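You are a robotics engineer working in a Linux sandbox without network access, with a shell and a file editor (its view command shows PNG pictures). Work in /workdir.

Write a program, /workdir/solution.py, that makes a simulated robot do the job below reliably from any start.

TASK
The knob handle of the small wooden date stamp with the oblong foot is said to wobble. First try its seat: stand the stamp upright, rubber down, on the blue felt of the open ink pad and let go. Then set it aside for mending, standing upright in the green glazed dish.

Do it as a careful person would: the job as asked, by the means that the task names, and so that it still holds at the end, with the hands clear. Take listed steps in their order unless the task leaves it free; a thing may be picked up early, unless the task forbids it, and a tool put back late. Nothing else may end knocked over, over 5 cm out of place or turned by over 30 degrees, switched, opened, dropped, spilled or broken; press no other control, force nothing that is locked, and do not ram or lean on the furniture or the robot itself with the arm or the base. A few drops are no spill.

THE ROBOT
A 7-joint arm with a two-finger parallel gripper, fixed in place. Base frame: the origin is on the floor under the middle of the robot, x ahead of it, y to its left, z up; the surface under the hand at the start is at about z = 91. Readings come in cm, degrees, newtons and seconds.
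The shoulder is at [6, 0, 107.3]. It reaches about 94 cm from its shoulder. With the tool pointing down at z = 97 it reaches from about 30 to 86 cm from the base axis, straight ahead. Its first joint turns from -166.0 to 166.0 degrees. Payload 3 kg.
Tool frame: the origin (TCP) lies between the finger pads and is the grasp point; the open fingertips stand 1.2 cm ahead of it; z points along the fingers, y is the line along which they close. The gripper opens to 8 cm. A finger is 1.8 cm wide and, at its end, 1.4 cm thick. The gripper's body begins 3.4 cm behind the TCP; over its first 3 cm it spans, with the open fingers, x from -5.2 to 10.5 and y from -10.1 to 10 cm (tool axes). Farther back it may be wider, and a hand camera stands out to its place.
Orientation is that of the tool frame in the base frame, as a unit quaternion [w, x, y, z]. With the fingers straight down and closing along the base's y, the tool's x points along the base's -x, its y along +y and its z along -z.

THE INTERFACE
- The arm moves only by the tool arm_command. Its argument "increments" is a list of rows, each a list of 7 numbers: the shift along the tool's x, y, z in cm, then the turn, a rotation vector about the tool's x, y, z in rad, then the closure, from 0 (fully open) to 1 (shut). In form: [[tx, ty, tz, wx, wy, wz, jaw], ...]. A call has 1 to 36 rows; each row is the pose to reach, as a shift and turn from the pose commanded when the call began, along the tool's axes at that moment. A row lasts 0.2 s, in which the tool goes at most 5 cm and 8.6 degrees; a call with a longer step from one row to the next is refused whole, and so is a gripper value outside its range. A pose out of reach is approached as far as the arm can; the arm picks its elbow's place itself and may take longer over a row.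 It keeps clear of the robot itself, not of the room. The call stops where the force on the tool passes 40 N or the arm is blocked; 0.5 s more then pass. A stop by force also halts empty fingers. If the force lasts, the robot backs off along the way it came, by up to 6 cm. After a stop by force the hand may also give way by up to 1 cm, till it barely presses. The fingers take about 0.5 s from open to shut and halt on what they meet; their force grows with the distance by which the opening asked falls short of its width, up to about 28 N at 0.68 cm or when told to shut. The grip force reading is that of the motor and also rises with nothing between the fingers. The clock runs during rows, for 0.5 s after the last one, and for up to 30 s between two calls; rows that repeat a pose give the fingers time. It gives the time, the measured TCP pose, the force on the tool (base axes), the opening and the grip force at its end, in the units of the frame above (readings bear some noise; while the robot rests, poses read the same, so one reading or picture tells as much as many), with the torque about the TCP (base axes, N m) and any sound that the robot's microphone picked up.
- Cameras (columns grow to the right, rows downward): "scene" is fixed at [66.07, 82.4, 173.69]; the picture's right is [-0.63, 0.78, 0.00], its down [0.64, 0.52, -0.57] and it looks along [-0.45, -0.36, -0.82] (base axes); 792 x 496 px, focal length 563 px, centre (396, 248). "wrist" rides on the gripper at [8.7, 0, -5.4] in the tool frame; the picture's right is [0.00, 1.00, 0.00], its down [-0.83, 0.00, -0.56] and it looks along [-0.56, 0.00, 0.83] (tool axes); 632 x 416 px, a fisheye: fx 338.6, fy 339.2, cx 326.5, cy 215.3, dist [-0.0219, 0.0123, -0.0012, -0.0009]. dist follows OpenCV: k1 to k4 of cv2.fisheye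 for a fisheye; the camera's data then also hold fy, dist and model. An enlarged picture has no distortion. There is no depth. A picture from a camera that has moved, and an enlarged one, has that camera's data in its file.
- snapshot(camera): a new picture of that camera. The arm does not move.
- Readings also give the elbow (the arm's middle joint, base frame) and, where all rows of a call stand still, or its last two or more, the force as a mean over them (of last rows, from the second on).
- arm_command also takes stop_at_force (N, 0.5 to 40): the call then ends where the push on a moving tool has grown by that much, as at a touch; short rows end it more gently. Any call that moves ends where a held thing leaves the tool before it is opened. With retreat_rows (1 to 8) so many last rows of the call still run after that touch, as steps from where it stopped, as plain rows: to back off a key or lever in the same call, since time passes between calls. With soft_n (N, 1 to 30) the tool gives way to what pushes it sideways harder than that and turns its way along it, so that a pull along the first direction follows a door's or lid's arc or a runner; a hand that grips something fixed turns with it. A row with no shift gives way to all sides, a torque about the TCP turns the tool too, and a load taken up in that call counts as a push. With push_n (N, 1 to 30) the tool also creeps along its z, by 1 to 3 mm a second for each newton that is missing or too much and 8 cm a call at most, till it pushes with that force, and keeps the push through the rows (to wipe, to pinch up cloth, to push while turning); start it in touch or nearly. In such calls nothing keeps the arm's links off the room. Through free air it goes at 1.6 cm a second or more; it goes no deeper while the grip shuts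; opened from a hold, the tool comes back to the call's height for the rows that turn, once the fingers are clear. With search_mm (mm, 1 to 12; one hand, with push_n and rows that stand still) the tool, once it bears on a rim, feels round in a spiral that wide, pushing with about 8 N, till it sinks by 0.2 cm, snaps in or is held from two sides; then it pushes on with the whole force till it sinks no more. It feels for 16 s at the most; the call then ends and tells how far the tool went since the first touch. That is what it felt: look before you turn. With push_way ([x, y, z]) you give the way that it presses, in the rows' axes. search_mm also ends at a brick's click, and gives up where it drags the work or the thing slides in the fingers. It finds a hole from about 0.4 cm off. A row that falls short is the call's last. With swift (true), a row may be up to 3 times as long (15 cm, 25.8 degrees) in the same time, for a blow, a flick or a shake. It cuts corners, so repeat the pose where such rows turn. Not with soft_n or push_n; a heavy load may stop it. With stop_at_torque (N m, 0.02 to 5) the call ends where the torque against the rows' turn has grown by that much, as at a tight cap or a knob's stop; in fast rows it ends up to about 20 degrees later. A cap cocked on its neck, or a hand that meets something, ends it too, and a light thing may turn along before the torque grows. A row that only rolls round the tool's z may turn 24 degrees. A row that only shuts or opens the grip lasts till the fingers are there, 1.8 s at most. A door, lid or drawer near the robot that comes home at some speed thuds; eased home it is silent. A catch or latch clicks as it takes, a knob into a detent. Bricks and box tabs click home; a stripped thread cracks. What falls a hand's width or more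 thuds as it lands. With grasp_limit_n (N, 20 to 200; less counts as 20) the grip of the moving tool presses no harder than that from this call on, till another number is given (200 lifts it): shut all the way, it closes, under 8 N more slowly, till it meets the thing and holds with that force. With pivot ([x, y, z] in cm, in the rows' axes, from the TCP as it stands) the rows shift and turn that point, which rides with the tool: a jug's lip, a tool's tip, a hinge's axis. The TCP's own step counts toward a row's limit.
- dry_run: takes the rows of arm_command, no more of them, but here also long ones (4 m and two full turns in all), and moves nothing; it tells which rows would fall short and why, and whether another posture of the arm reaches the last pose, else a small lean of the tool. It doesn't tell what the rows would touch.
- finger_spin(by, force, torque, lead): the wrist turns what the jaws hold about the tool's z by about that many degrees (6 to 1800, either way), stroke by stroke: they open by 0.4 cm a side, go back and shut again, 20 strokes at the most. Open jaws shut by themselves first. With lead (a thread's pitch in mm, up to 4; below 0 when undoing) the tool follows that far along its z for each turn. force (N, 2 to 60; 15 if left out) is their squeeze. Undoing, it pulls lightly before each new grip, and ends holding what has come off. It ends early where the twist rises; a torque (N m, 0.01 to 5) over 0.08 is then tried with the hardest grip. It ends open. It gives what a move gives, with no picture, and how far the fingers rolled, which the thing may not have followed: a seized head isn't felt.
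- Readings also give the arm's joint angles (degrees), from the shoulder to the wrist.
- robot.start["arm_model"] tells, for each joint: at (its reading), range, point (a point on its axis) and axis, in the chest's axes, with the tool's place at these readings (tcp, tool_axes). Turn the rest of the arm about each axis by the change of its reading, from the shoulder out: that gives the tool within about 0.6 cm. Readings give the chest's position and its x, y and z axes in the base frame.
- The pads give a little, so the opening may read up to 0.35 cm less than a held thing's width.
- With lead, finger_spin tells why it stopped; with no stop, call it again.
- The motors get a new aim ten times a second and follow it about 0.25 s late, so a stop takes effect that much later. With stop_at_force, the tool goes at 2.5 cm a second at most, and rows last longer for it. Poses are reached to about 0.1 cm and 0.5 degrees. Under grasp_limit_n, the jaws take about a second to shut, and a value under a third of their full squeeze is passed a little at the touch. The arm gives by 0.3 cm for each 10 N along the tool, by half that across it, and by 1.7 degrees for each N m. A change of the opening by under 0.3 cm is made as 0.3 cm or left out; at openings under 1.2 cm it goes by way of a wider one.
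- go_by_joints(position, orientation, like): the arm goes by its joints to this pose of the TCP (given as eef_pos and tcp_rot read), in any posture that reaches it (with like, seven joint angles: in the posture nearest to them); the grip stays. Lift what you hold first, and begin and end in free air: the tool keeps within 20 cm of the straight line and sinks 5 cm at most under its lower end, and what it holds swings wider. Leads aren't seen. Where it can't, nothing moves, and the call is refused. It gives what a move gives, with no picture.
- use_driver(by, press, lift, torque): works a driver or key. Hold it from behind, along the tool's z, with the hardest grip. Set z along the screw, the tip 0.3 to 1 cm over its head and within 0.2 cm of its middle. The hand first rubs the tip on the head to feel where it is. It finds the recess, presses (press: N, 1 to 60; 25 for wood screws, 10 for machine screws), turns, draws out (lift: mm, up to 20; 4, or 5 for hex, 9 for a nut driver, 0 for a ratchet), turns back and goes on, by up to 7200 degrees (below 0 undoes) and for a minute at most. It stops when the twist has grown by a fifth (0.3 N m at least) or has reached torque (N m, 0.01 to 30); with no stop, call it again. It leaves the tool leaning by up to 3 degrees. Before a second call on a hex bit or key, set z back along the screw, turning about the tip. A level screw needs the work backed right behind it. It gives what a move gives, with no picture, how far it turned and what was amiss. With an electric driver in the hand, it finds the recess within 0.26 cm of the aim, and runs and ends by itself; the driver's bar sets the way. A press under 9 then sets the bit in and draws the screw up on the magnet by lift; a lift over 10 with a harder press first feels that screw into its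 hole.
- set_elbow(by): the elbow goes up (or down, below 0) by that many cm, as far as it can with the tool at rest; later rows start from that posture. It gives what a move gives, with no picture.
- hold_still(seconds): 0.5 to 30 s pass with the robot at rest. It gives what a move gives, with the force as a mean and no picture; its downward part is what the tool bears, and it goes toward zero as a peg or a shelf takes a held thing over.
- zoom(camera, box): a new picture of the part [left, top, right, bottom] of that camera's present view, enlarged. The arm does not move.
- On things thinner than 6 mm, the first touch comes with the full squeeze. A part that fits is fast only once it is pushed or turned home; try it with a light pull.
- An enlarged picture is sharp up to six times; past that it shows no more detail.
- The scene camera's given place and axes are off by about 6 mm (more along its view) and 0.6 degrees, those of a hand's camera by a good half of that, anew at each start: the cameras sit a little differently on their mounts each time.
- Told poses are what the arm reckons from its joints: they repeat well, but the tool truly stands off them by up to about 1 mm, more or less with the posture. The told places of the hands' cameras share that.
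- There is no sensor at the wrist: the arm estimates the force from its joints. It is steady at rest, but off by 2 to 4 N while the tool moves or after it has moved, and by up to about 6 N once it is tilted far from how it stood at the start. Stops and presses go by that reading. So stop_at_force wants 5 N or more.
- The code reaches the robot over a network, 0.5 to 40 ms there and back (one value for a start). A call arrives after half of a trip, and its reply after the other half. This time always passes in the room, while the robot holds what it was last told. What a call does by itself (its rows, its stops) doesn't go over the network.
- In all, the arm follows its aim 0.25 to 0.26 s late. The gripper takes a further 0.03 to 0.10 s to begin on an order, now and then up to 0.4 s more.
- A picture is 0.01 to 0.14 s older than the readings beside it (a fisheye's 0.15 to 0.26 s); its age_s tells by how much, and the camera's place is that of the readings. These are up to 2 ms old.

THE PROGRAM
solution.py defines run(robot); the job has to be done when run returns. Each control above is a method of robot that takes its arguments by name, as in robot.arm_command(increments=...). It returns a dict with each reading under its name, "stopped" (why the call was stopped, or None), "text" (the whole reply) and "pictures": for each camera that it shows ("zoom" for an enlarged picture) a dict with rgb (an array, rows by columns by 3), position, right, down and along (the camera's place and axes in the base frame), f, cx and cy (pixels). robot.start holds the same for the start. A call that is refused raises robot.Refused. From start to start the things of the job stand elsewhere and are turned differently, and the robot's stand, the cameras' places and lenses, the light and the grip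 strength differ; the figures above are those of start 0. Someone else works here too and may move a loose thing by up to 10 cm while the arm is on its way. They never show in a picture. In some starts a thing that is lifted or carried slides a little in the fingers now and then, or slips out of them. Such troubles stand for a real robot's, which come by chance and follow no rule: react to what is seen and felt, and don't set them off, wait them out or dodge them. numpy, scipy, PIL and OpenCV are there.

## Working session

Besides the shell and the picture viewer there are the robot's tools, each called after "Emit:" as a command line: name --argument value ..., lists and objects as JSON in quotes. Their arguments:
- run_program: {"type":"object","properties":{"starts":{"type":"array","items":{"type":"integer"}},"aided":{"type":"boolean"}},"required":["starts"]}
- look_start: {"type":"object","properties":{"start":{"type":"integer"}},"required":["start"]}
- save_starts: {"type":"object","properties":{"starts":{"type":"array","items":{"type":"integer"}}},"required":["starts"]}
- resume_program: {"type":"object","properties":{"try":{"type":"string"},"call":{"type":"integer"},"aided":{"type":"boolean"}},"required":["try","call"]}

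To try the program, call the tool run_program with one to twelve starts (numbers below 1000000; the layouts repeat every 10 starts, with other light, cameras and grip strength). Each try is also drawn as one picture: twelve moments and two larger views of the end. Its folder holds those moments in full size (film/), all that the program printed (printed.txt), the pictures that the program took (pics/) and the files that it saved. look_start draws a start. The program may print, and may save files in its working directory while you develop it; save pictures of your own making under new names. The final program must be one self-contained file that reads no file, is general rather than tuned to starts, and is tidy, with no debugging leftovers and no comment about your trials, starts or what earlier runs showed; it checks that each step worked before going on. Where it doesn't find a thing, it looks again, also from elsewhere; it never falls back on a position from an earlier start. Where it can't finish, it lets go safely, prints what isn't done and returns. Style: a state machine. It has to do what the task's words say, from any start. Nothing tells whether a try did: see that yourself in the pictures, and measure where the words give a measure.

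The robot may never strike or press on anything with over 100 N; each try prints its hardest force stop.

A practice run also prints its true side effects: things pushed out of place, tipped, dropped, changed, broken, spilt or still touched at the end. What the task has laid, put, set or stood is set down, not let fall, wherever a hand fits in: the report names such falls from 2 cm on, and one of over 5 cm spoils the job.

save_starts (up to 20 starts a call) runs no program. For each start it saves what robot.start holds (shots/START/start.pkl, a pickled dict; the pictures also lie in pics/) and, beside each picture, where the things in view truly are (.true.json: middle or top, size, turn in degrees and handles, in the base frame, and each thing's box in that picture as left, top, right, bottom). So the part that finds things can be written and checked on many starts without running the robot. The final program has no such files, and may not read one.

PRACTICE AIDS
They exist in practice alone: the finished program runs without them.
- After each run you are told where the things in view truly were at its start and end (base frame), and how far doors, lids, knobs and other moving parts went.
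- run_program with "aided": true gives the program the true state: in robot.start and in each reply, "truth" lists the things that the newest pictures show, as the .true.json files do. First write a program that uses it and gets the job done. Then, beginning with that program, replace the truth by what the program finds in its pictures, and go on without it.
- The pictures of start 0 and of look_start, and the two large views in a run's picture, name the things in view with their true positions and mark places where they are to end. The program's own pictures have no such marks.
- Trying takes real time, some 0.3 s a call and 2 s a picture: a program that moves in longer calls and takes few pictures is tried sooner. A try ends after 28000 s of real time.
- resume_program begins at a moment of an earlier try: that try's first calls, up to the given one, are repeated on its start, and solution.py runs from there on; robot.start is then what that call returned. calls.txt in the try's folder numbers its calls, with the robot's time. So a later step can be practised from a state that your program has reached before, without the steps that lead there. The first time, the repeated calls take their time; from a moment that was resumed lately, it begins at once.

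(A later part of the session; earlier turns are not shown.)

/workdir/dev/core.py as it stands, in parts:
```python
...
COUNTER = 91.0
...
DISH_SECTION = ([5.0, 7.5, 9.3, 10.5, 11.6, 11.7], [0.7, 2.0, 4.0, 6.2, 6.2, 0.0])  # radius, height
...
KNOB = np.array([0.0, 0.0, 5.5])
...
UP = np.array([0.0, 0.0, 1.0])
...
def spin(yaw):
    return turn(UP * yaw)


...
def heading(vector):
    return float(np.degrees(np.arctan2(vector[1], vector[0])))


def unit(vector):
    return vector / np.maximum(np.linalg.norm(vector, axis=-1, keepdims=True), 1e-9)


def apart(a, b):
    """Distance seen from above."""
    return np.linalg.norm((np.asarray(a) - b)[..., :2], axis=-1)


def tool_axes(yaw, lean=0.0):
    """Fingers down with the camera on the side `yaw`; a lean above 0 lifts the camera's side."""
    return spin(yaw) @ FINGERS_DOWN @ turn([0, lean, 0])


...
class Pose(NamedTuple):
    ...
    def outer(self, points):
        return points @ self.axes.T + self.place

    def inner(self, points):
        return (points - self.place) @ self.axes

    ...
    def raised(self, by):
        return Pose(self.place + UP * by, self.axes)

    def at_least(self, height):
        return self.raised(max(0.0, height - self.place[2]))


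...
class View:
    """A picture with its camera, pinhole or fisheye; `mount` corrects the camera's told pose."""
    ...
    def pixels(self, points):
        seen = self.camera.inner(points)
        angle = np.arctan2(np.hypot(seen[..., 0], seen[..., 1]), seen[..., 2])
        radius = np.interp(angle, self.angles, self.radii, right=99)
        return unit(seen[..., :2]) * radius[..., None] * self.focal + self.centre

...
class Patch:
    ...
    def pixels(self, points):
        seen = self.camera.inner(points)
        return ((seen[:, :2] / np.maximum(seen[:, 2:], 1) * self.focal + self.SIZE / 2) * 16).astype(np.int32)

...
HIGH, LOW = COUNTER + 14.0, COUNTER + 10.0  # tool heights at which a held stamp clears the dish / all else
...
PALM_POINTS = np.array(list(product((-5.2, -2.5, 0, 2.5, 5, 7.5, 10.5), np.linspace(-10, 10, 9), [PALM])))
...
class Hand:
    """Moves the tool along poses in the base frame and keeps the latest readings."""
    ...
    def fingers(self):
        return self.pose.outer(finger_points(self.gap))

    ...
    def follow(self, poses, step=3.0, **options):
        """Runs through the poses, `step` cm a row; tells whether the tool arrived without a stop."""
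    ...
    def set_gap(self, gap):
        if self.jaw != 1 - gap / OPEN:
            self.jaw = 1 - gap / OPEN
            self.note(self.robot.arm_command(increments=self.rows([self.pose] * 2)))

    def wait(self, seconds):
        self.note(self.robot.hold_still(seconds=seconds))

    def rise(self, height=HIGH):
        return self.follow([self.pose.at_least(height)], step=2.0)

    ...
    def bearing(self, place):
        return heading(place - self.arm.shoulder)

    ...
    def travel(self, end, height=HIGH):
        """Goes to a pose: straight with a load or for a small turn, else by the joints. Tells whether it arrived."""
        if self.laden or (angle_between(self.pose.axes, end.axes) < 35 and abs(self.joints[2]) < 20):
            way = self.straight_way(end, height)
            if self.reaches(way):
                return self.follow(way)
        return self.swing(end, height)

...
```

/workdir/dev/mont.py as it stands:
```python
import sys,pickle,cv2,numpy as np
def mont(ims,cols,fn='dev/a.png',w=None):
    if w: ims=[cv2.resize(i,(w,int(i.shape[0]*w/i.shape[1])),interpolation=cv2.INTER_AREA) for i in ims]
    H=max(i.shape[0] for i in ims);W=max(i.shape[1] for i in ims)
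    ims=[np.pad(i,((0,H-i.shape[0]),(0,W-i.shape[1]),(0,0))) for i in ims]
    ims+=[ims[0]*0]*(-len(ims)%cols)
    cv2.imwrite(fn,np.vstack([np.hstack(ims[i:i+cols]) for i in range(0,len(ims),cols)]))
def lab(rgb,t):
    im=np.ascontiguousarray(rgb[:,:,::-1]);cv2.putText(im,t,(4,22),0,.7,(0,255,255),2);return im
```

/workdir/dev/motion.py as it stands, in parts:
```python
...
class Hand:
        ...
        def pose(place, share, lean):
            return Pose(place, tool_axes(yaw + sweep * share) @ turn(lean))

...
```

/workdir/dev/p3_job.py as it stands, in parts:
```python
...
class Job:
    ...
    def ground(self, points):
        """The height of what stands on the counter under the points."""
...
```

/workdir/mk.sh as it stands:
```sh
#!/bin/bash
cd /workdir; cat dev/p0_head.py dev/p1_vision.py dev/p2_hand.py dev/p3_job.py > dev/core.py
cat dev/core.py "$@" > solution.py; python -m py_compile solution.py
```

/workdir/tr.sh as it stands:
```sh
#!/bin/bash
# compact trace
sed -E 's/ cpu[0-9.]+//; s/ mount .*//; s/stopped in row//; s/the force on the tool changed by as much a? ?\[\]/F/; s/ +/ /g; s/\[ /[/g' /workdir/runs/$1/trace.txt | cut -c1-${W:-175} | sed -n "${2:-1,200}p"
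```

```bash
cd /workdir; for s in 11 15; do ./tr.sh 011_start$s | grep -v -E '^ fit|SLIPPED|^slipped|carry->SET' | sed -E 's/ q\[.*//; s/ pic[0-9]+//; s/ c[0-9]+ / /; s/the held thing left the tool; the commande \[\]/LOST/; s/(felt|dish)[0-9.]+ //; s/err\[[^]]*\] //' | cut -c1-120; echo; done
```

```text
survey->INSPECT t8 None dish0.4 gap7.99 z115.0 lean-0
inspect->PICK t16 None dyaw1 tilt0/0 true[34.2, 32.8, 94.5] gap7.99 z112.9 lean-0
pick->CARRY t25 felt dyaw1 tilt0/3 true[34.2, 32.8, 98.3] gap2.65 z100.9 lean0
 stop: 16: the held thing left the tool; the command [] [8.86, 59.99, 101.1] [-1.7, 0.8, -1.9] gap 0.0
carry->CARRY t29 felt dyaw-16 tilt0/84 true[15.6, 65.4, 93.0] gap0.0 z101.1 lean0
inspect->SURVEY t41 felt dyaw16 tilt4/91 true[15.8, 65.4, 92.5] gap7.98 z113.0 lean-0
survey->INSPECT t41 felt dyaw16 tilt4/91 true[15.8, 65.4, 92.5] dish0.1 gap7.98 z113.0 lean-0
inspect->PICK t53 felt dyaw-1 tilt87/91 true[15.8, 65.4, 92.5] gap7.98 z109.5 lean0
pick->INSPECT t64 counter dyaw-3 tilt87/91 true[23.1, 60.3, 92.5] gap5.47 z92.5 lean-15
inspect->PICK t82 counter dyaw0 tilt86/91 true[23.1, 60.3, 92.5] gap7.98 z109.4 lean-0
 stop: 5: LOST [24.02, 62.26, 100.72] [-1.0, 1.3, 0.2] gap 0.0
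pick->CARRY t100 counter dyaw3 tilt86/91 true[24.6, 63.4, 92.5] gap0.0 z100.7 lean-15
inspect->PICK t116 counter dyaw1 tilt87/91 true[24.6, 63.4, 92.5] gap7.99 z109.5 lean0
 stop: 4: LOST [25.61, 65.38, 99.09] [-0.9, -0.1, -1.4] gap 0.0
pick->CARRY t133 counter dyaw2 tilt87/91 true[25.4, 64.8, 92.5] gap0.0 z99.1 lean-15
inspect->PICK t149 counter dyaw1 tilt87/91 true[25.4, 64.8, 92.5] gap7.99 z109.4 lean-0
pick->CARRY t167 counter dyaw2 tilt87/91 true[25.4, 64.8, 104.8] gap2.7 z105.0 lean-15
 stop: 10: the held thing left the tool; the command [] [25.82, 62.7, 105.04] [0.9, 2.3, -3.7] gap 0.0
carry->CARRY t170 counter dyaw-12 tilt87/80 true[20.6, 55.3, 93.6] gap0.0 z105.0 lean12
inspect->PICK t188 counter dyaw0 tilt89/91 true[21.1, 54.8, 92.5] gap7.99 z109.4 lean0
 stop: 5: LOST [20.79, 52.8, 100.36] [-0.3, 1.7, -3.0] gap 0.0
pick->CARRY t201 counter dyaw0 tilt89/91 true[20.7, 52.2, 92.5] gap0.0 z100.4 lean-15
inspect->PICK t217 counter dyaw1 tilt88/91 true[20.7, 52.2, 92.5] gap7.99 z109.5 lean0
 stop: 7: LOST [20.39, 50.19, 103.47] [1.1, 2.0, -2.0] gap 0.0
pick->CARRY t233 counter dyaw-3 tilt88/92 true[21.3, 58.5, 92.5] gap0.0 z103.5 lean-15
inspect->PICK t251 counter dyaw1 tilt88/91 true[21.3, 58.5, 92.5] gap7.99 z109.5 lean-0
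 stop: 4: LOST [21.48, 60.56, 99.01] [-0.3, 0.2, -3.2] gap 0.0
pick->CARRY t266 counter dyaw0 tilt88/91 true[21.3, 60.0, 92.5] gap0.0 z99.0 lean-0
inspect->PICK t282 counter dyaw1 tilt87/91 true[21.3, 60.0, 92.5] gap7.98 z109.4 lean-0
 stop: 7: LOST [21.46, 61.98, 104.94] [-0.4, 0.4, -0.9] gap 0.0
pick->CARRY t301 counter dyaw75 tilt87/111 true[18.3, 54.1, 93.7] gap0.0 z104.9 lean-0
inspect->SURVEY t311 counter dyaw-64 tilt87/113 true[17.4, 54.1, 93.2] gap7.99 z107.7 lean0
survey->INSPECT t311 counter dyaw-64 tilt87/113 true[17.4, 54.1, 93.2] dish0.1 gap7.99 z107.7 lean0
inspect->PICK t324 counter dyaw2 tilt111/113 true[17.4, 54.1, 93.2] gap7.99 z109.5 lean0
 stop: 2: LOST [16.45, 52.28, 92.91] [-0.5, 1.3, -1.4] gap 0.0
pick->INSPECT t336 counter dyaw-41 tilt111/113 true[23.4, 61.4, 93.2] gap5.52 z92.9 lean-15
inspect->PICK t356 counter dyaw2 tilt112/113 true[23.4, 61.4, 93.2] gap7.99 z109.4 lean-0
 stop: 5: LOST [23.14, 62.78, 104.94] [0.0, 1.0, -2.6] gap 0.0
pick->CARRY t392 counter dyaw9 tilt112/98 true[15.5, 52.5, 92.8] gap0.0 z104.9 lean-0
inspect->SURVEY t403 counter dyaw9 tilt112/91 true[15.2, 52.6, 92.5] gap7.99 z112.9 lean0
survey->INSPECT t403 counter dyaw9 tilt112/91 true[15.2, 52.6, 92.5] dish0.1 gap7.99 z112.9 lean0
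inspect->PICK t415 counter dyaw0 tilt87/91 true[15.2, 52.6, 92.5] gap7.99 z109.5 lean0
pick->CARRY t432 counter dyaw1 tilt87/87 true[15.2, 52.4, 104.8] gap2.72 z105.0 lean-15
carry->CARRY t437 counter dyaw0 tilt0/3 true[14.3, 56.6, 102.9] gap2.72 z105.0 lean72
carry->CARRY t440 counter dyaw0 tilt2/3 true[14.1, 56.6, 96.5] gap2.72 z98.6 lean72
 stop: 11: F [14.08, 56.77, 96.71] [2.5, -1.2, 0.6] gap 2.72
set_down->INSPECT t447 counter dyaw1 tilt3/0 true[14.2, 56.6, 94.5] gap5.52 z96.7 lean73
inspect->PICK t458 counter dyaw2 tilt0/0 true[14.2, 56.6, 94.5] gap7.99 z112.9 lean0
pick->CARRY t467 felt dyaw1 tilt0/1 true[14.3, 56.6, 98.8] gap2.69 z101.0 lean-0
carry->CARRY t470 felt dyaw0 tilt1/1 true[0.2, 69.4, 98.8] gap2.69 z101.0 lean0
carry->CARRY t471 felt dyaw1 tilt3/1 true[0.9, 69.2, 97.7] gap2.69 z100.0 lean-0
 stop: 11: F [0.84, 69.48, 98.18] [-0.9, -0.4, -1.3] gap 2.69
set_down->INSPECT t478 felt dyaw1 tilt3/0 true[0.9, 69.5, 95.9] gap7.98 z98.2 lean0
inspect->PICK t486 felt dyaw0 tilt0/0 true[0.9, 69.5, 95.9] gap7.98 z113.0 lean-0
pick->CARRY t495 dish dyaw0 tilt0/0 true[1.0, 69.5, 103.0] gap2.63 z105.0 lean0
carry->CARRY t502 dish dyaw1 tilt3/1 true[55.7, 35.6, 103.0] gap2.63 z105.0 lean-0
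carry->CARRY t503 dish dyaw1 tilt3/0 true[55.8, 35.4, 97.3] gap2.63 z99.2 lean0
 stop: 14: F [55.86, 35.44, 97.16] [-1.0, 1.8, -1.5] gap 2.63
set_down->INSPECT t510 dish dyaw1 tilt2/0 true[55.8, 35.4, 95.2] gap7.98 z97.2 lean-0
inspect->DONE t519 dish dyaw1 tilt0/0 true[55.8, 35.4, 95.2] gap7.98 z112.9 lean-0

survey->INSPECT t8 None dish0.5 gap7.99 z115.0 lean0
inspect->PICK t16 None dyaw1 tilt0/0 true[51.6, 8.7, 94.5] gap7.99 z112.9 lean-0
pick->CARRY t25 felt dyaw1 tilt0/0 true[51.6, 8.7, 98.9] gap2.72 z101.0 lean-0
 stop: 13: the held thing left the tool; the command [] [47.71, 39.7, 100.97] [2.2, -0.3, 0.3] gap 0.0
carry->CARRY t28 felt dyaw-39 tilt0/1 true[47.8, 34.4, 94.5] gap0.0 z101.0 lean0
inspect->PICK t42 felt dyaw-1 tilt0/0 true[47.8, 34.3, 94.5] gap7.99 z112.9 lean0
pick->CARRY t51 felt dyaw-2 tilt0/7 true[48.2, 33.8, 96.1] gap0.31 z101.1 lean-0
 stop: 1: LOST [47.75, 34.24, 101.12] [0.7, -1.3, -1.6] gap 0.0
inspect->PICK t62 felt dyaw-0 tilt0/0 true[47.9, 34.0, 94.5] gap7.99 z112.9 lean-0
 stop: 3: LOST [47.83, 33.96, 101.01] [-0.2, 0.2, -2.0] gap 0.0
pick->CARRY t71 felt dyaw7 tilt0/0 true[48.1, 34.4, 94.5] gap0.0 z101.0 lean-0
inspect->PICK t83 felt dyaw0 tilt0/0 true[48.1, 34.4, 94.5] gap7.99 z112.9 lean-0
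 stop: 3: LOST [48.06, 34.27, 101.1] [-0.7, 0.5, 0.5] gap 0.0
pick->CARRY t92 felt dyaw-2 tilt0/93 true[45.9, 27.0, 92.6] gap0.0 z101.1 lean-0
inspect->PICK t110 felt dyaw0 tilt89/91 true[45.8, 27.0, 92.5] gap7.99 z109.4 lean0
pick->CARRY t123 counter dyaw0 tilt89/91 true[45.9, 26.9, 105.0] gap2.75 z105.0 lean0
carry->CARRY t127 counter dyaw-2 tilt14/15 true[50.3, 30.7, 103.0] gap2.75 z105.1 lean76
carry->CARRY t129 counter dyaw-2 tilt13/14 true[50.4, 30.8, 96.6] gap2.75 z98.7 lean77
 stop: 12: F [50.19, 30.29, 96.77] [3.1, -1.4, 1.2] gap 2.75
set_down->INSPECT t136 counter dyaw-2 tilt12/0 true[50.8, 31.6, 94.5] gap5.54 z96.8 lean77
inspect->PICK t147 counter dyaw-0 tilt0/0 true[50.8, 31.6, 94.5] gap7.99 z112.9 lean0
pick->CARRY t156 felt dyaw-0 tilt0/1 true[50.7, 31.5, 98.7] gap2.72 z101.0 lean0
 stop: 7: LOST [46.15, 48.25, 101.16] [0.9, -0.3, 0.3] gap 0.0
carry->CARRY t158 felt dyaw52 tilt0/115 true[52.4, 47.7, 93.3] gap0.0 z101.2 lean0
inspect->PICK t177 felt dyaw-0 tilt111/115 true[52.4, 47.7, 93.3] gap7.99 z109.5 lean-0
pick->INSPECT t196 counter dyaw-0 tilt111/115 true[52.4, 47.7, 93.3] gap5.51 z92.7 lean-15
inspect->PICK t210 counter dyaw-0 tilt111/115 true[52.4, 47.7, 93.3] gap7.99 z109.4 lean0
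 stop: 7: LOST [54.44, 48.01, 104.98] [2.3, 0.5, -0.7] gap 0.0
pick->CARRY t253 counter dyaw-35 tilt111/66 true[54.1, 37.1, 95.2] gap0.0 z105.0 lean-15
inspect->SURVEY t267 counter dyaw-47 tilt111/113 true[50.7, 39.3, 93.2] gap7.99 z112.9 lean-0
survey->INSPECT t267 counter dyaw-47 tilt111/113 true[50.7, 39.3, 93.2] dish0.1 gap7.99 z112.9 lean-0
inspect->SURVEY t275 counter dyaw-47 tilt111/113 true[50.7, 39.3, 93.2] gap7.99 z112.9 lean-0
survey->SURVEY t282 counter dyaw-47 tilt111/113 true[50.7, 39.3, 93.2] dish0.1 gap7.99 z118.8 lean0
survey->INSPECT t282 counter dyaw-47 tilt111/113 true[50.7, 39.3, 93.2] dish0.1 gap7.99 z118.8 lean0
inspect->SURVEY t289 counter dyaw-47 tilt111/113 true[50.7, 39.3, 93.2] gap7.99 z112.9 lean-0
survey->INSPECT t289 counter dyaw-47 tilt111/113 true[50.7, 39.3, 93.2] dish0.1 gap7.99 z112.9 lean-0
inspect->SURVEY t298 counter dyaw-47 tilt111/113 true[50.7, 39.3, 93.2] gap7.99 z112.9 lean0
survey->SURVEY t302 counter dyaw-47 tilt111/113 true[50.7, 39.3, 93.2] dish0.1 gap7.99 z118.8 lean-0
survey->SURVEY t306 counter dyaw-47 tilt111/113 true[50.7, 39.3, 93.2] dish0.4 gap7.99 z118.8 lean-0
survey->INSPECT t306 counter dyaw-47 tilt111/113 true[50.7, 39.3, 93.2] dish0.4 gap7.99 z118.8 lean-0
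inspect->INSPECT t310 counter dyaw-47 tilt111/113 true[50.7, 39.3, 93.2] gap7.99 z107.7 lean0
inspect->SURVEY t315 counter dyaw-47 tilt111/113 true[50.7, 39.3, 93.2] gap7.99 z107.7 lean-0
survey->SURVEY t320 counter dyaw-47 tilt111/113 true[50.7, 39.3, 93.2] dish0.3 gap7.99 z118.9 lean0
survey->INSPECT t320 counter dyaw-47 tilt111/113 true[50.7, 39.3, 93.2] dish0.3 gap7.99 z118.9 lean0
inspect->INSPECT t326 counter dyaw-47 tilt111/113 true[50.7, 39.3, 93.2] gap7.99 z107.7 lean-0
inspect->SURVEY t330 counter dyaw-47 tilt111/113 true[50.7, 39.3, 93.2] gap7.99 z107.8 lean0
survey->INSPECT t330 counter dyaw-47 tilt111/113 true[50.7, 39.3, 93.2] dish0.3 gap7.99 z107.8 lean0
 dry: would fall short: row 4, 5, 6 (row 4: the arm would meet the robot's body; short by 1.0 cm and 2.0 degrees; anothe
 REFUSED go_by_joints it found no way there; nothing moved
 dry: would fall short: row 4, 5 (row 4: the arm would meet the robot's body; short by 3.2 cm and 4.0 degrees; another p
 REFUSED go_by_joints it found no way there; nothing moved
 REFUSED go_by_joints it found no way there; nothing moved
 REFUSED go_by_joints it found no way there; nothing moved
inspect->SURVEY t336 counter dyaw-47 tilt111/113 true[50.7, 39.3, 93.2] gap7.99 z107.7 lean-0
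survey->SURVEY t341 counter dyaw-47 tilt111/113 true[50.7, 39.3, 93.2] dish0.1 gap7.99 z118.8 lean-0
survey->INSPECT t341 counter dyaw-47 tilt111/113 true[50.7, 39.3, 93.2] dish0.1 gap7.99 z118.8 lean-0
inspect->SURVEY t349 counter dyaw-47 tilt111/113 true[50.7, 39.3, 93.2] gap7.99 z112.9 lean0
survey->INSPECT t349 counter dyaw-47 tilt111/113 true[50.7, 39.3, 93.2] dish0.1 gap7.99 z112.9 lean0
inspect->PICK t363 counter dyaw3 tilt111/113 true[50.7, 39.3, 93.2] gap7.99 z109.5 lean-0
 stop: 6: LOST [48.9, 40.24, 102.61] [-1.3, 1.7, -1.9] gap 0.0
pick->CARRY t377 counter dyaw-32 tilt111/92 true[55.7, 43.2, 92.5] gap0.0 z102.6 lean-15
inspect->PICK t395 counter dyaw1 tilt86/91 true[55.8, 43.2, 92.5] gap7.96 z109.5 lean0
pick->CARRY t412 counter dyaw-0 tilt87/91 true[55.7, 43.2, 104.6] gap2.72 z105.1 lean32
carry->CARRY t416 counter dyaw-1 tilt13/17 true[50.4, 31.0, 102.7] gap2.72 z105.0 lean-41
carry->CARRY t418 counter dyaw-0 tilt14/18 true[50.1, 31.1, 96.5] gap2.72 z98.8 lean-41
 stop: 10: F [50.19, 31.29, 97.07] [0.2, 2.7, 0.3] gap 2.72
set_down->INSPECT t424 counter dyaw1 tilt14/0 true[51.1, 30.4, 94.5] gap5.54 z97.1 lean-41
inspect->PICK t434 counter dyaw-1 tilt0/0 true[51.1, 30.4, 94.5] gap7.99 z112.9 lean0
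pick->CARRY t443 felt dyaw0 tilt0/0 true[51.1, 30.3, 98.9] gap2.72 z101.0 lean0
carry->CARRY t445 felt dyaw0 tilt1/0 true[46.1, 48.9, 98.7] gap2.69 z101.0 lean-0
carry->CARRY t446 felt dyaw-0 tilt2/0 true[45.5, 49.0, 97.8] gap2.69 z100.1 lean-0
 stop: 13: F [45.41, 49.12, 98.23] [0.4, -0.3, 0.5] gap 2.69
set_down->INSPECT t453 felt dyaw-1 tilt3/0 true[45.5, 49.1, 95.9] gap7.96 z98.2 lean-0
inspect->PICK t461 felt dyaw-2 tilt0/0 true[45.5, 49.1, 95.9] gap7.96 z112.9 lean-0
pick->CARRY t470 dish dyaw-2 tilt0/0 true[45.5, 49.1, 103.1] gap2.69 z105.0 lean-0
carry->CARRY t477 dish dyaw-2 tilt2/4 true[66.1, -13.2, 103.1] gap2.69 z105.0 lean0
carry->CARRY t478 dish dyaw0 tilt4/4 true[65.7, -13.1, 97.3] gap2.69 z99.2 lean0
 stop: 14: F [65.68, -13.07, 97.22] [1.4, 0.3, -1.8] gap 2.69
set_down->INSPECT t486 dish dyaw0 tilt3/0 true[65.7, -13.4, 95.2] gap7.96 z97.2 lean0
inspect->DONE t494 dish dyaw1 tilt0/0 true[65.7, -13.4, 95.2] gap7.96 z112.9 lean-0
```

```bash
cd /workdir; cat > dev/x_depth.py <<'E'

def run(robot):
    from PIL import Image
    np.set_printoptions(precision=2,suppress=True,linewidth=200)
    h=Hand(robot)
    t=[t for t in robot.start['truth'] if t['name']=='date stamp'][0]
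    st=Pose(np.array(t['centre'])-[0,0,3.5],spin(t['yaw']))
    sc=View(robot.start['pictures']['scene'])
    yaw=heading(sc.camera.place-st.place)+180
    for lean in (0,35):
      h.travel(Pose(st.outer(KNOB),tool_axes(yaw,lean)).at_least(HIGH))
      for z in ((5.5,5.0,4.6,4.2,3.9) if lean==0 else (5,4.5,4,3.6)):
        ok=h.follow([Pose(st.outer(UP*z),tool_axes(yaw,lean))],0.5,stop_at_force=6)
        h.set_gap(0); r=robot.hold_still(seconds=.5)
        T=[t for t in robot.snapshot(camera='wrist')['truth'] if t['name']=='date stamp'][0]
        print(lean,z,ok,h.gap,r['finger_force'],r['ft_force'],T['centre'],T['tilt'])
        if z in(4.2,4):
            c=sc.pixels(st.outer(UP*6)); Image.fromarray(robot.zoom(camera='scene',box=[int(c[0]-66),int(c[1]-45),int(c[0]+66),int(c[1]+38)])['pictures']['zoom']['rgb']).save(f'z{lean}.png')
        h.set_gap(6)
      h.rise()
E
./mk.sh dev/x_depth.py
```

```text
(no output)
```

Emit:
run_program --starts '[4]' --aided true

```text
start 4: the program ran to its end; ended at 54 s after 54 calls; force stops 0; side effects: none; picture: runs/012_start4/film.png
truly, at the start (base frame, cm): date stamp middle [45.8, 42.0, 94.5], turned 96.0 degrees; ink pad top [34.2, 69.8, 92.4], turned -125.0 degrees; quince bowl top [58.0, 19.9, 91.7], turned 150.0 degrees; green glazed dish middle [58.0, 19.9, 94.1], turned 150.0 degrees
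truly, at the end (base frame, cm): date stamp middle [46.0, 41.8, 94.5], turned 84.0 degrees; ink pad top [34.2, 69.8, 92.4], turned -125.0 degrees; quince bowl top [58.0, 19.9, 91.7], turned 150.0 degrees; wick reel middle [49.4, 63.8, 92.5], turned -45.0 degrees; green glazed dish middle [58.0, 19.9, 94.1], turned 150.0 degrees; ink pad middle [37.1, 67.7, 91.8], turned -125.0 degrees
0 5.5 True 2.7 32.3 [3.0, 0.0, 0.8] [45.8, 42.0, 94.5] 0
0 5.0 True 2.82 31.8 [1.7, -1.6, 0.4] [45.8, 42.0, 94.5] 0
0 4.6 True 2.55 31.9 [1.0, -0.5, 0.3] [45.8, 42.0, 94.5] 0
0 4.2 True 2.21 31.7 [3.2, 0.4, 0.4] [45.8, 42.0, 94.6] 1
0 3.9 True 2.02 31.8 [-0.5, -1.8, -0.3] [45.8, 42.1, 94.5] 1
35 5 True 2.83 32.0 [1.2, -0.3, -0.1] [45.8, 42.0, 94.5] 1
35 4.5 True 1.76 31.8 [1.0, -1.8, 0.9] [46.4, 41.5, 95.1] 7
35 4 True 1.73 32.1 [0.0, -0.1, 1.3] [46.1, 41.6, 94.9] 4
35 3.6 True 1.73 32.3 [1.4, 0.7, 0.9] [46.1, 41.8, 94.5] 2
```

```bash
cd /workdir; python - <<'E'
import sys;sys.path.insert(0,'dev')
from mont import *
import glob
f=sorted(glob.glob('runs/012_start4/pics/*wrist.png'));print(f)
ims=[cv2.imread(f'runs/012_start4/z{l}.png') for l in (0,35)]+[cv2.resize(cv2.imread(f[i])[216:,176:476],None,fx=2.6,fy=2.6) for i in (-6,-2)]
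mont(ims,2,w=760)
E
```

```text
['runs/012_start4/pics/000_wrist.png', 'runs/012_start4/pics/007_wrist.png', 'runs/012_start4/pics/013_wrist.png', 'runs/012_start4/pics/018_wrist.png', 'runs/012_start4/pics/024_wrist.png', 'runs/012_start4/pics/031_wrist.png', 'runs/012_start4/pics/042_wrist.png', 'runs/012_start4/pics/048_wrist.png', 'runs/012_start4/pics/054_wrist.png', 'runs/012_start4/pics/060_wrist.png']
```

View /workdir/dev/a.png

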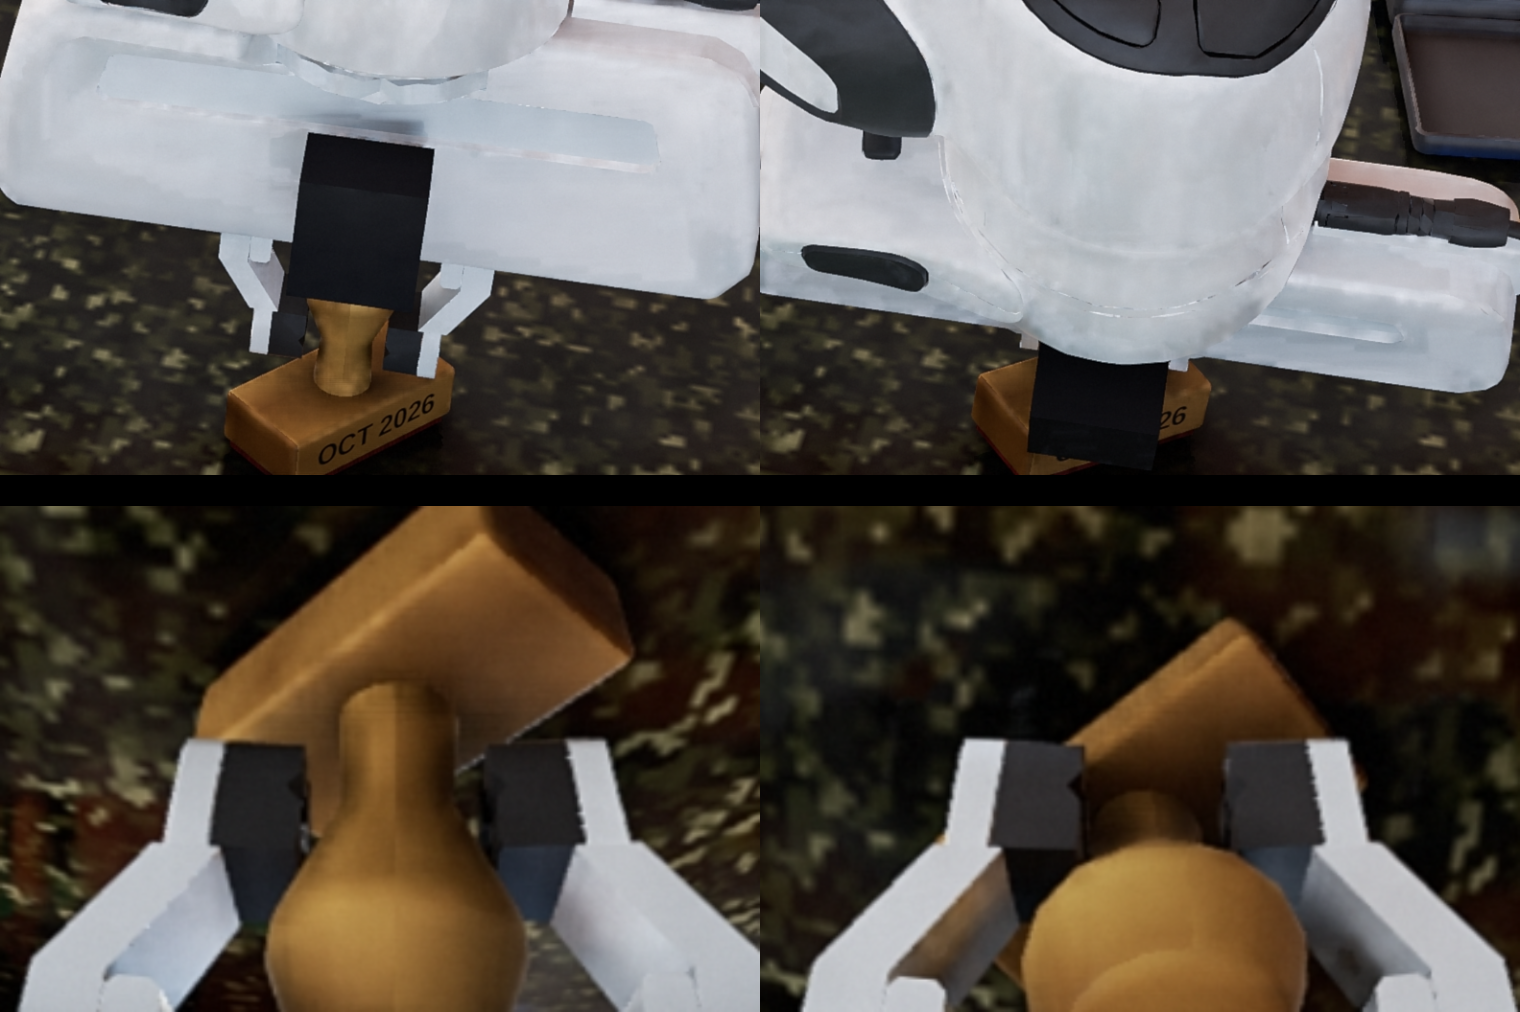

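```bash
cd /workdir; cat > dev/x_grip.py <<'E'

def run(robot):
    np.set_printoptions(precision=1,suppress=True,linewidth=200)
    h=Hand(robot); Z=3.9
    def truth():
        T=[t for t in robot.snapshot(camera='wrist')['truth'] if t['name']=='date stamp']
        return T[0] if T else None
    t=[t for t in robot.start['truth'] if t['name']=='date stamp'][0]
    for i in range(5):
        st=Pose(np.array(t['centre'])-[0,0,3.5],spin(t['yaw']))
        g=Pose(st.outer(UP*Z),tool_axes(h.bearing(st.place)+180))
        h.travel(g.at_least(HIGH)); t2=truth()
        if apart(t2['centre'],t['centre'])>.3: t=t2; print('moved'); continue
        h.follow([g.raised(4),g],1.0); h.set_gap(0); g0=h.gap
        out=unit((g.place-h.arm.shoulder)*[1,1,0]); side=np.cross(UP,out)
        o=f'{i} gap{g0}'
        for way in ([g.raised(4.5)],[Pose(g.place+UP*4.5+out*8+side*15,g.axes)],[g.raised(4.5)]):
            h.follow(way,2.5); t=truth()
            o+=f" | {h.gap} {t and h.pose.inner(np.array(t['centre']))} {t and t['tilt']}"
            if not h.laden: break
        print(o)
        if h.laden: h.follow([g.raised(1),g.raised(-1)],.3,stop_at_force=6)
        h.set_gap(8); h.wait(1); h.rise(); t=truth()
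        if not t or t['tilt']>8: break
E
./mk.sh dev/x_grip.py
```

```text
(no output)
```

Emit:
run_program --starts '[11,15,10,13,8]' --aided true

```text
start 11: the program ran to its end; ended at 90 s after 76 calls; force stops 0; side effects: none; picture: runs/013_start11/film.png
truly, at the start (base frame, cm): date stamp middle [34.2, 32.8, 94.5], turned 140.0 degrees; ink pad top [0.2, 69.4, 92.4], turned 3.0 degrees; quince bowl top [56.2, 35.7, 91.7], turned 66.0 degrees; green glazed dish middle [56.2, 35.7, 94.1], turned 66.0 degrees; wick reel middle [49.1, 64.1, 92.5], turned -45.0 degrees
truly, at the end (base frame, cm): date stamp middle [34.3, 32.8, 94.5], turned 142.0 degrees; ink pad top [0.2, 69.4, 92.4], turned 3.0 degrees; quince bowl top [56.2, 35.7, 91.7], turned 66.0 degrees; green glazed dish middle [56.2, 35.7, 94.1], turned 66.0 degrees; wick reel middle [49.1, 64.1, 92.5], turned -45.0 degrees
0 gap1.97 | 1.97 [ 0.1 -0.   0.3] 1 | 1.97 [ 0.  -0.   0.4] 0 | 1.97 [0.1 0.  0.3] 0
1 gap1.95 | 1.95 [-0.  -0.1  0.4] 0 | 1.95 [-0.1 -0.   0.3] 1 | 1.95 [0.  0.  0.3] 0
2 gap2.02 | 2.02 [ 0.1 -0.   0.4] 0 | 2.0 [ 0.  -0.   0.4] 0 | 2.0 [ 0.  -0.1  0.3] 0
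3 gap1.97 | 1.97 [-0.  -0.1  0.4] 0 | 1.97 [-0.1 -0.   0.4] 0 | 1.96 [-0.1 -0.   0.3] 0
4 gap2.03 | 2.09 [-0.   0.   0.5] 0 | 2.09 [-0.   0.   0.6] 0 | 2.09 [ 0.  -0.   0.5] 0

start 15: the program ran to its end; ended at 93 s after 77 calls; force stops 0; side effects: none; picture: runs/013_start15/film.png
truly, at the start (base frame, cm): date stamp middle [51.6, 8.7, 94.5], turned 116.0 degrees; ink pad top [46.0, 48.8, 92.4], turned 1.0 degrees; quince bowl top [66.2, -13.0, 91.7], turned 122.0 degrees; wick reel middle [62.4, 15.0, 92.5], turned -90.0 degrees; ink pad middle [45.9, 52.4, 91.8], turned 1.0 degrees
truly, at the end (base frame, cm): date stamp middle [52.1, 8.6, 94.5], turned 110.0 degrees; ink pad top [46.0, 48.8, 92.4], turned 1.0 degrees; quince bowl top [66.2, -13.0, 91.7], turned 122.0 degrees; wick reel middle [62.4, 15.0, 92.5], turned -90.0 degrees; green glazed dish middle [66.2, -13.0, 94.1], turned 122.0 degrees; ink pad middle [45.9, 52.4, 91.8], turned 1.0 degrees
0 gap2.01 | 2.01 [0.  0.  0.4] 0 | 1.8 [-0.1  0.   0.1] 0 | 1.8 [-0.2 -0.1  0.1] 0
1 gap2.01 | 2.01 [-0.   0.   0.4] 0 | 2.01 [ 0.  -0.1  0.4] 0 | 2.01 [-0.  -0.   0.4] 0
2 gap2.01 | 2.01 [-0.  -0.   0.4] 0 | 2.01 [ 0.  -0.1  0.4] 0 | 1.8 [-0.  -0.   0.1] 0
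3 gap1.9 | 1.9 [ 0.  -0.   0.2] 0 | 2.01 [-0.   0.   0.4] 0 | 2.01 [ 0.1 -0.   0.4] 0
4 gap2.01 | 2.01 [-0.1 -0.   0.4] 0 | 2.01 [-0.1 -0.   0.4] 1 | 2.01 [-0.1 -0.   0.3] 0

start 10: the program ran to its end; ended at 99 s after 79 calls; force stops 0; side effects: none; picture: runs/013_start10/film.png
truly, at the start (base frame, cm): date stamp middle [33.7, 47.2, 94.5], turned -117.0 degrees; ink pad top [2.0, 72.4, 92.4], turned -171.0 degrees; quince bowl top [57.4, 41.7, 91.7], turned -31.0 degrees; wick reel middle [25.0, 66.7, 92.5], turned 0.0 degrees; green glazed dish middle [57.4, 41.7, 94.1], turned -31.0 degrees
truly, at the end (base frame, cm): date stamp middle [33.6, 47.5, 94.5], turned -111.0 degrees; ink pad top [2.0, 72.4, 92.4], turned -171.0 degrees; quince bowl top [57.4, 41.7, 91.7], turned -31.0 degrees; wick reel middle [25.0, 66.7, 92.5], turned 0.0 degrees; green glazed dish middle [57.4, 41.7, 94.1], turned -31.0 degrees; ink pad middle [2.6, 68.8, 91.8], turned -171.0 degrees
0 gap2.08 | 2.08 [-0.  -0.   0.5] 1 | 2.08 [0.  0.  0.5] 1 | 1.8 [0.  0.  0.1] 1
1 gap1.98 | 1.98 [0.  0.  0.3] 1 | 1.8 [0.  0.1 0.1] 0 | 1.8 [ 0.  -0.   0.1] 1
2 gap2.04 | 2.04 [0.1 0.1 0.3] 4 | 2.04 [0.1 0.1 0.3] 5 | 2.04 [0.  0.2 0.4] 4
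3 gap2.04 | 2.04 [0.  0.1 0.4] 1 | 2.04 [0.1 0.1 0.3] 0 | 2.04 [0.  0.1 0.4] 0
4 gap2.04 | 2.04 [-0.   0.1  0.4] 0 | 2.04 [0.1 0.1 0.4] 0 | 1.8 [0.  0.1 0.1] 0

start 13: the program ran to its end; ended at 96 s after 77 calls; force stops 0; side effects: none; picture: runs/013_start13/film.png
truly, at the start (base frame, cm): date stamp middle [37.7, 29.5, 94.5], turned 120.0 degrees; ink pad top [15.9, 54.1, 92.4], turned -101.0 degrees; quince bowl top [67.5, 38.6, 91.7], turned 108.0 degrees; green glazed dish middle [67.5, 38.6, 94.1], turned 108.0 degrees
truly, at the end (base frame, cm): date stamp middle [37.6, 29.0, 94.5], turned 124.0 degrees; ink pad top [15.9, 54.1, 92.4], turned -101.0 degrees; quince bowl top [67.5, 38.6, 91.7], turned 108.0 degrees; green glazed dish middle [67.5, 38.6, 94.1], turned 108.0 degrees; ink pad middle [19.5, 53.5, 91.8], turned -101.0 degrees; wick reel middle [51.9, 66.1, 92.5], turned -45.0 degrees
0 gap2.03 | 2.03 [0.1 0.  0.2] 1 | 2.03 [ 0.1 -0.1  0.2] 1 | 2.03 [ 0.1 -0.   0.3] 1
1 gap2.05 | 2.05 [ 0.1 -0.1  0.3] 1 | 2.13 [0.1 0.  0.4] 1 | 2.13 [ 0.2 -0.1  0.4] 1
2 gap2.03 | 2.03 [ 0.1 -0.   0.3] 1 | 2.03 [ 0.1 -0.1  0.2] 1 | 2.0 [0.1 0.  0.3] 1
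3 gap2.08 | 1.82 [ 0.2 -0.1  0. ] 1 | 1.82 [ 0.2 -0.1 -0. ] 1 | 1.82 [ 0.1 -0.   0. ] 1
4 gap2.05 | 1.82 [ 0.1 -0.1  0. ] 0 | 1.82 [ 0.1 -0.1 -0.1] 0 | 1.82 [ 0.1 -0.1 -0. ] 0

start 8: the program ran to its end; ended at 95 s after 77 calls; force stops 0; side effects: none; picture: runs/013_start8/film.png
truly, at the start (base frame, cm): date stamp middle [15.1, 63.6, 94.5], turned -29.0 degrees; ink pad top [12.5, 89.4, 92.4], turned 173.0 degrees; quince bowl top [38.5, 46.5, 91.7], turned 66.0 degrees; green glazed dish middle [38.5, 46.5, 94.1], turned 66.0 degrees
truly, at the end (base frame, cm): date stamp middle [15.1, 64.0, 94.5], turned -35.0 degrees; ink pad top [12.5, 89.4, 92.4], turned 173.0 degrees; quince bowl top [38.5, 46.5, 91.7], turned 66.0 degrees; wick reel middle [33.9, 79.3, 92.5], turned -45.0 degrees; ink pad middle [12.0, 85.9, 91.8], turned 173.0 degrees; green glazed dish middle [38.5, 46.5, 94.1], turned 66.0 degrees
0 gap2.03 | 2.03 [0.  0.  0.3] 1 | 2.03 [0.  0.  0.4] 0 | 2.03 [0.  0.  0.4] 1
1 gap2.06 | 2.06 [-0.1  0.   0.4] 1 | 2.06 [0.  0.  0.4] 1 | 1.8 [-0.   0.   0.1] 1
2 gap2.0 | 2.0 [ 0.1 -0.   0.3] 0 | 1.8 [-0.   0.   0.1] 1 | 1.8 [-0.1  0.   0.1] 0
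3 gap1.97 | 2.03 [0.  0.1 0.4] 0 | 1.8 [-0.1 -0.   0.1] 0 | 1.8 [-0.1  0.   0.1] 0
4 gap2.03 | 2.03 [ 0.  -0.   0.4] 1 | 2.03 [-0.   0.   0.4] 0 | 2.03 [ 0.  -0.   0.4] 0
```

```bash
cd /workdir; cat > dev/x_shape.py <<'E'

def run(robot):
    np.set_printoptions(precision=2,suppress=True,linewidth=200)
    h=Hand(robot); h.set_gap(2.0)
    dish=np.array([66.2,-13.0,0]); 
    def probe(p,dyaw,lean,z0,z1,ground):
        A=tool_axes(h.bearing(p)+180+dyaw,lean); g=Pose(np.array([p[0],p[1],z0]),A)
        if not h.travel(g.at_least(HIGH)): print('no way',lean); return
        h.follow([g],1.0,stop_at_force=8); 
        h.follow([g.raised(z1-z0)],.15,stop_at_force=7)
        P=h.pose.outer(PALM_POINTS)
        print(dyaw,lean,'z',h.pose.place[2],bool(h.stopped),'box clear %.2f'%(P[:,2]-ground(P)).min(),'tips %.2f'%(h.fingers()[...,2].min()-91),robot.hold_still(seconds=.5)['moment'])
        h.rise()
    gd=lambda P: COUNTER+np.interp(apart(P,dish),*DISH_SECTION)
    for lean in (0,20,28,35,42): probe(dish,180,lean,98.5,93.4,gd)
    for lean in (-15,-30): probe(dish,0,lean,99.5,93.4,gd)
    p=np.array([66,32.,0]); gc=lambda P: COUNTER
    for lean in (50,60,75,90): probe(p,180,lean,98.5,92,gc)
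    for lean in (-25,-40,-55): probe(p,0,lean,100,92,gc)
E
./mk.sh dev/x_shape.py
```

```text
(no output)
```

Emit:
run_program --starts '[5]' --aided true

```text
start 5: the program ran to its end; ended at 211 s after 96 calls; force stops 0; side effects: none; picture: runs/014_start5/film.png
truly, at the start (base frame, cm): date stamp middle [51.6, 8.7, 94.5], turned 116.0 degrees; ink pad top [46.0, 48.8, 92.4], turned 1.0 degrees; quince bowl top [66.2, -13.0, 91.7], turned 122.0 degrees; ink pad middle [45.9, 52.4, 91.8], turned 1.0 degrees; wick reel middle [62.4, 15.0, 92.5], turned -90.0 degrees
truly, at the end (base frame, cm): date stamp middle [51.7, 8.6, 94.5], turned 116.0 degrees; quince bowl top [66.2, -12.9, 91.7], turned 122.0 degrees; wick reel middle [62.4, 15.0, 92.5], turned -90.0 degrees; ink pad middle [45.9, 52.4, 91.8], turned 1.0 degrees
180 0 z 93.39 False box clear -0.46 tips 1.18 [-0.04, -0.14, 0.06]
180 20 z 93.5 False box clear -1.36 tips 1.06 [0.3, 0.06, 0.03]
180 28 z 94.11 True box clear -1.34 tips 1.61 [0.26, 0.11, -0.13]
180 35 z 94.74 True box clear -1.27 tips 2.24 [0.13, 0.03, -0.09]
180 42 z 95.35 True box clear -1.29 tips 2.85 [0.13, 0.15, -0.03]
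0 -15 z 94.73 True box clear -1.79 tips 2.33 [0.01, 0.1, -0.13]
0 -30 z 96.94 True box clear -2.39 tips 4.45 [0.06, 0.38, -0.08]
180 50 z 92.54 True box clear -0.29 tips 0.08 [0.26, 0.01, 0.07]
180 60 z 98.32 False box clear 4.55 tips 5.93 [0.12, -0.17, -0.06]
180 75 z 101.96 True box clear 6.76 tips 9.78 [0.28, -0.09, 0.27]
no way 90
0 -25 z 92.56 True box clear 0.15 tips 0.09 [0.16, -0.17, -0.15]
0 -40 z 93.31 True box clear -1.73 tips 0.81 [0.13, 0.08, 0.15]
0 -55 z 95.9 True box clear -1.63 tips 3.46 [0.16, -0.03, -0.06]
```

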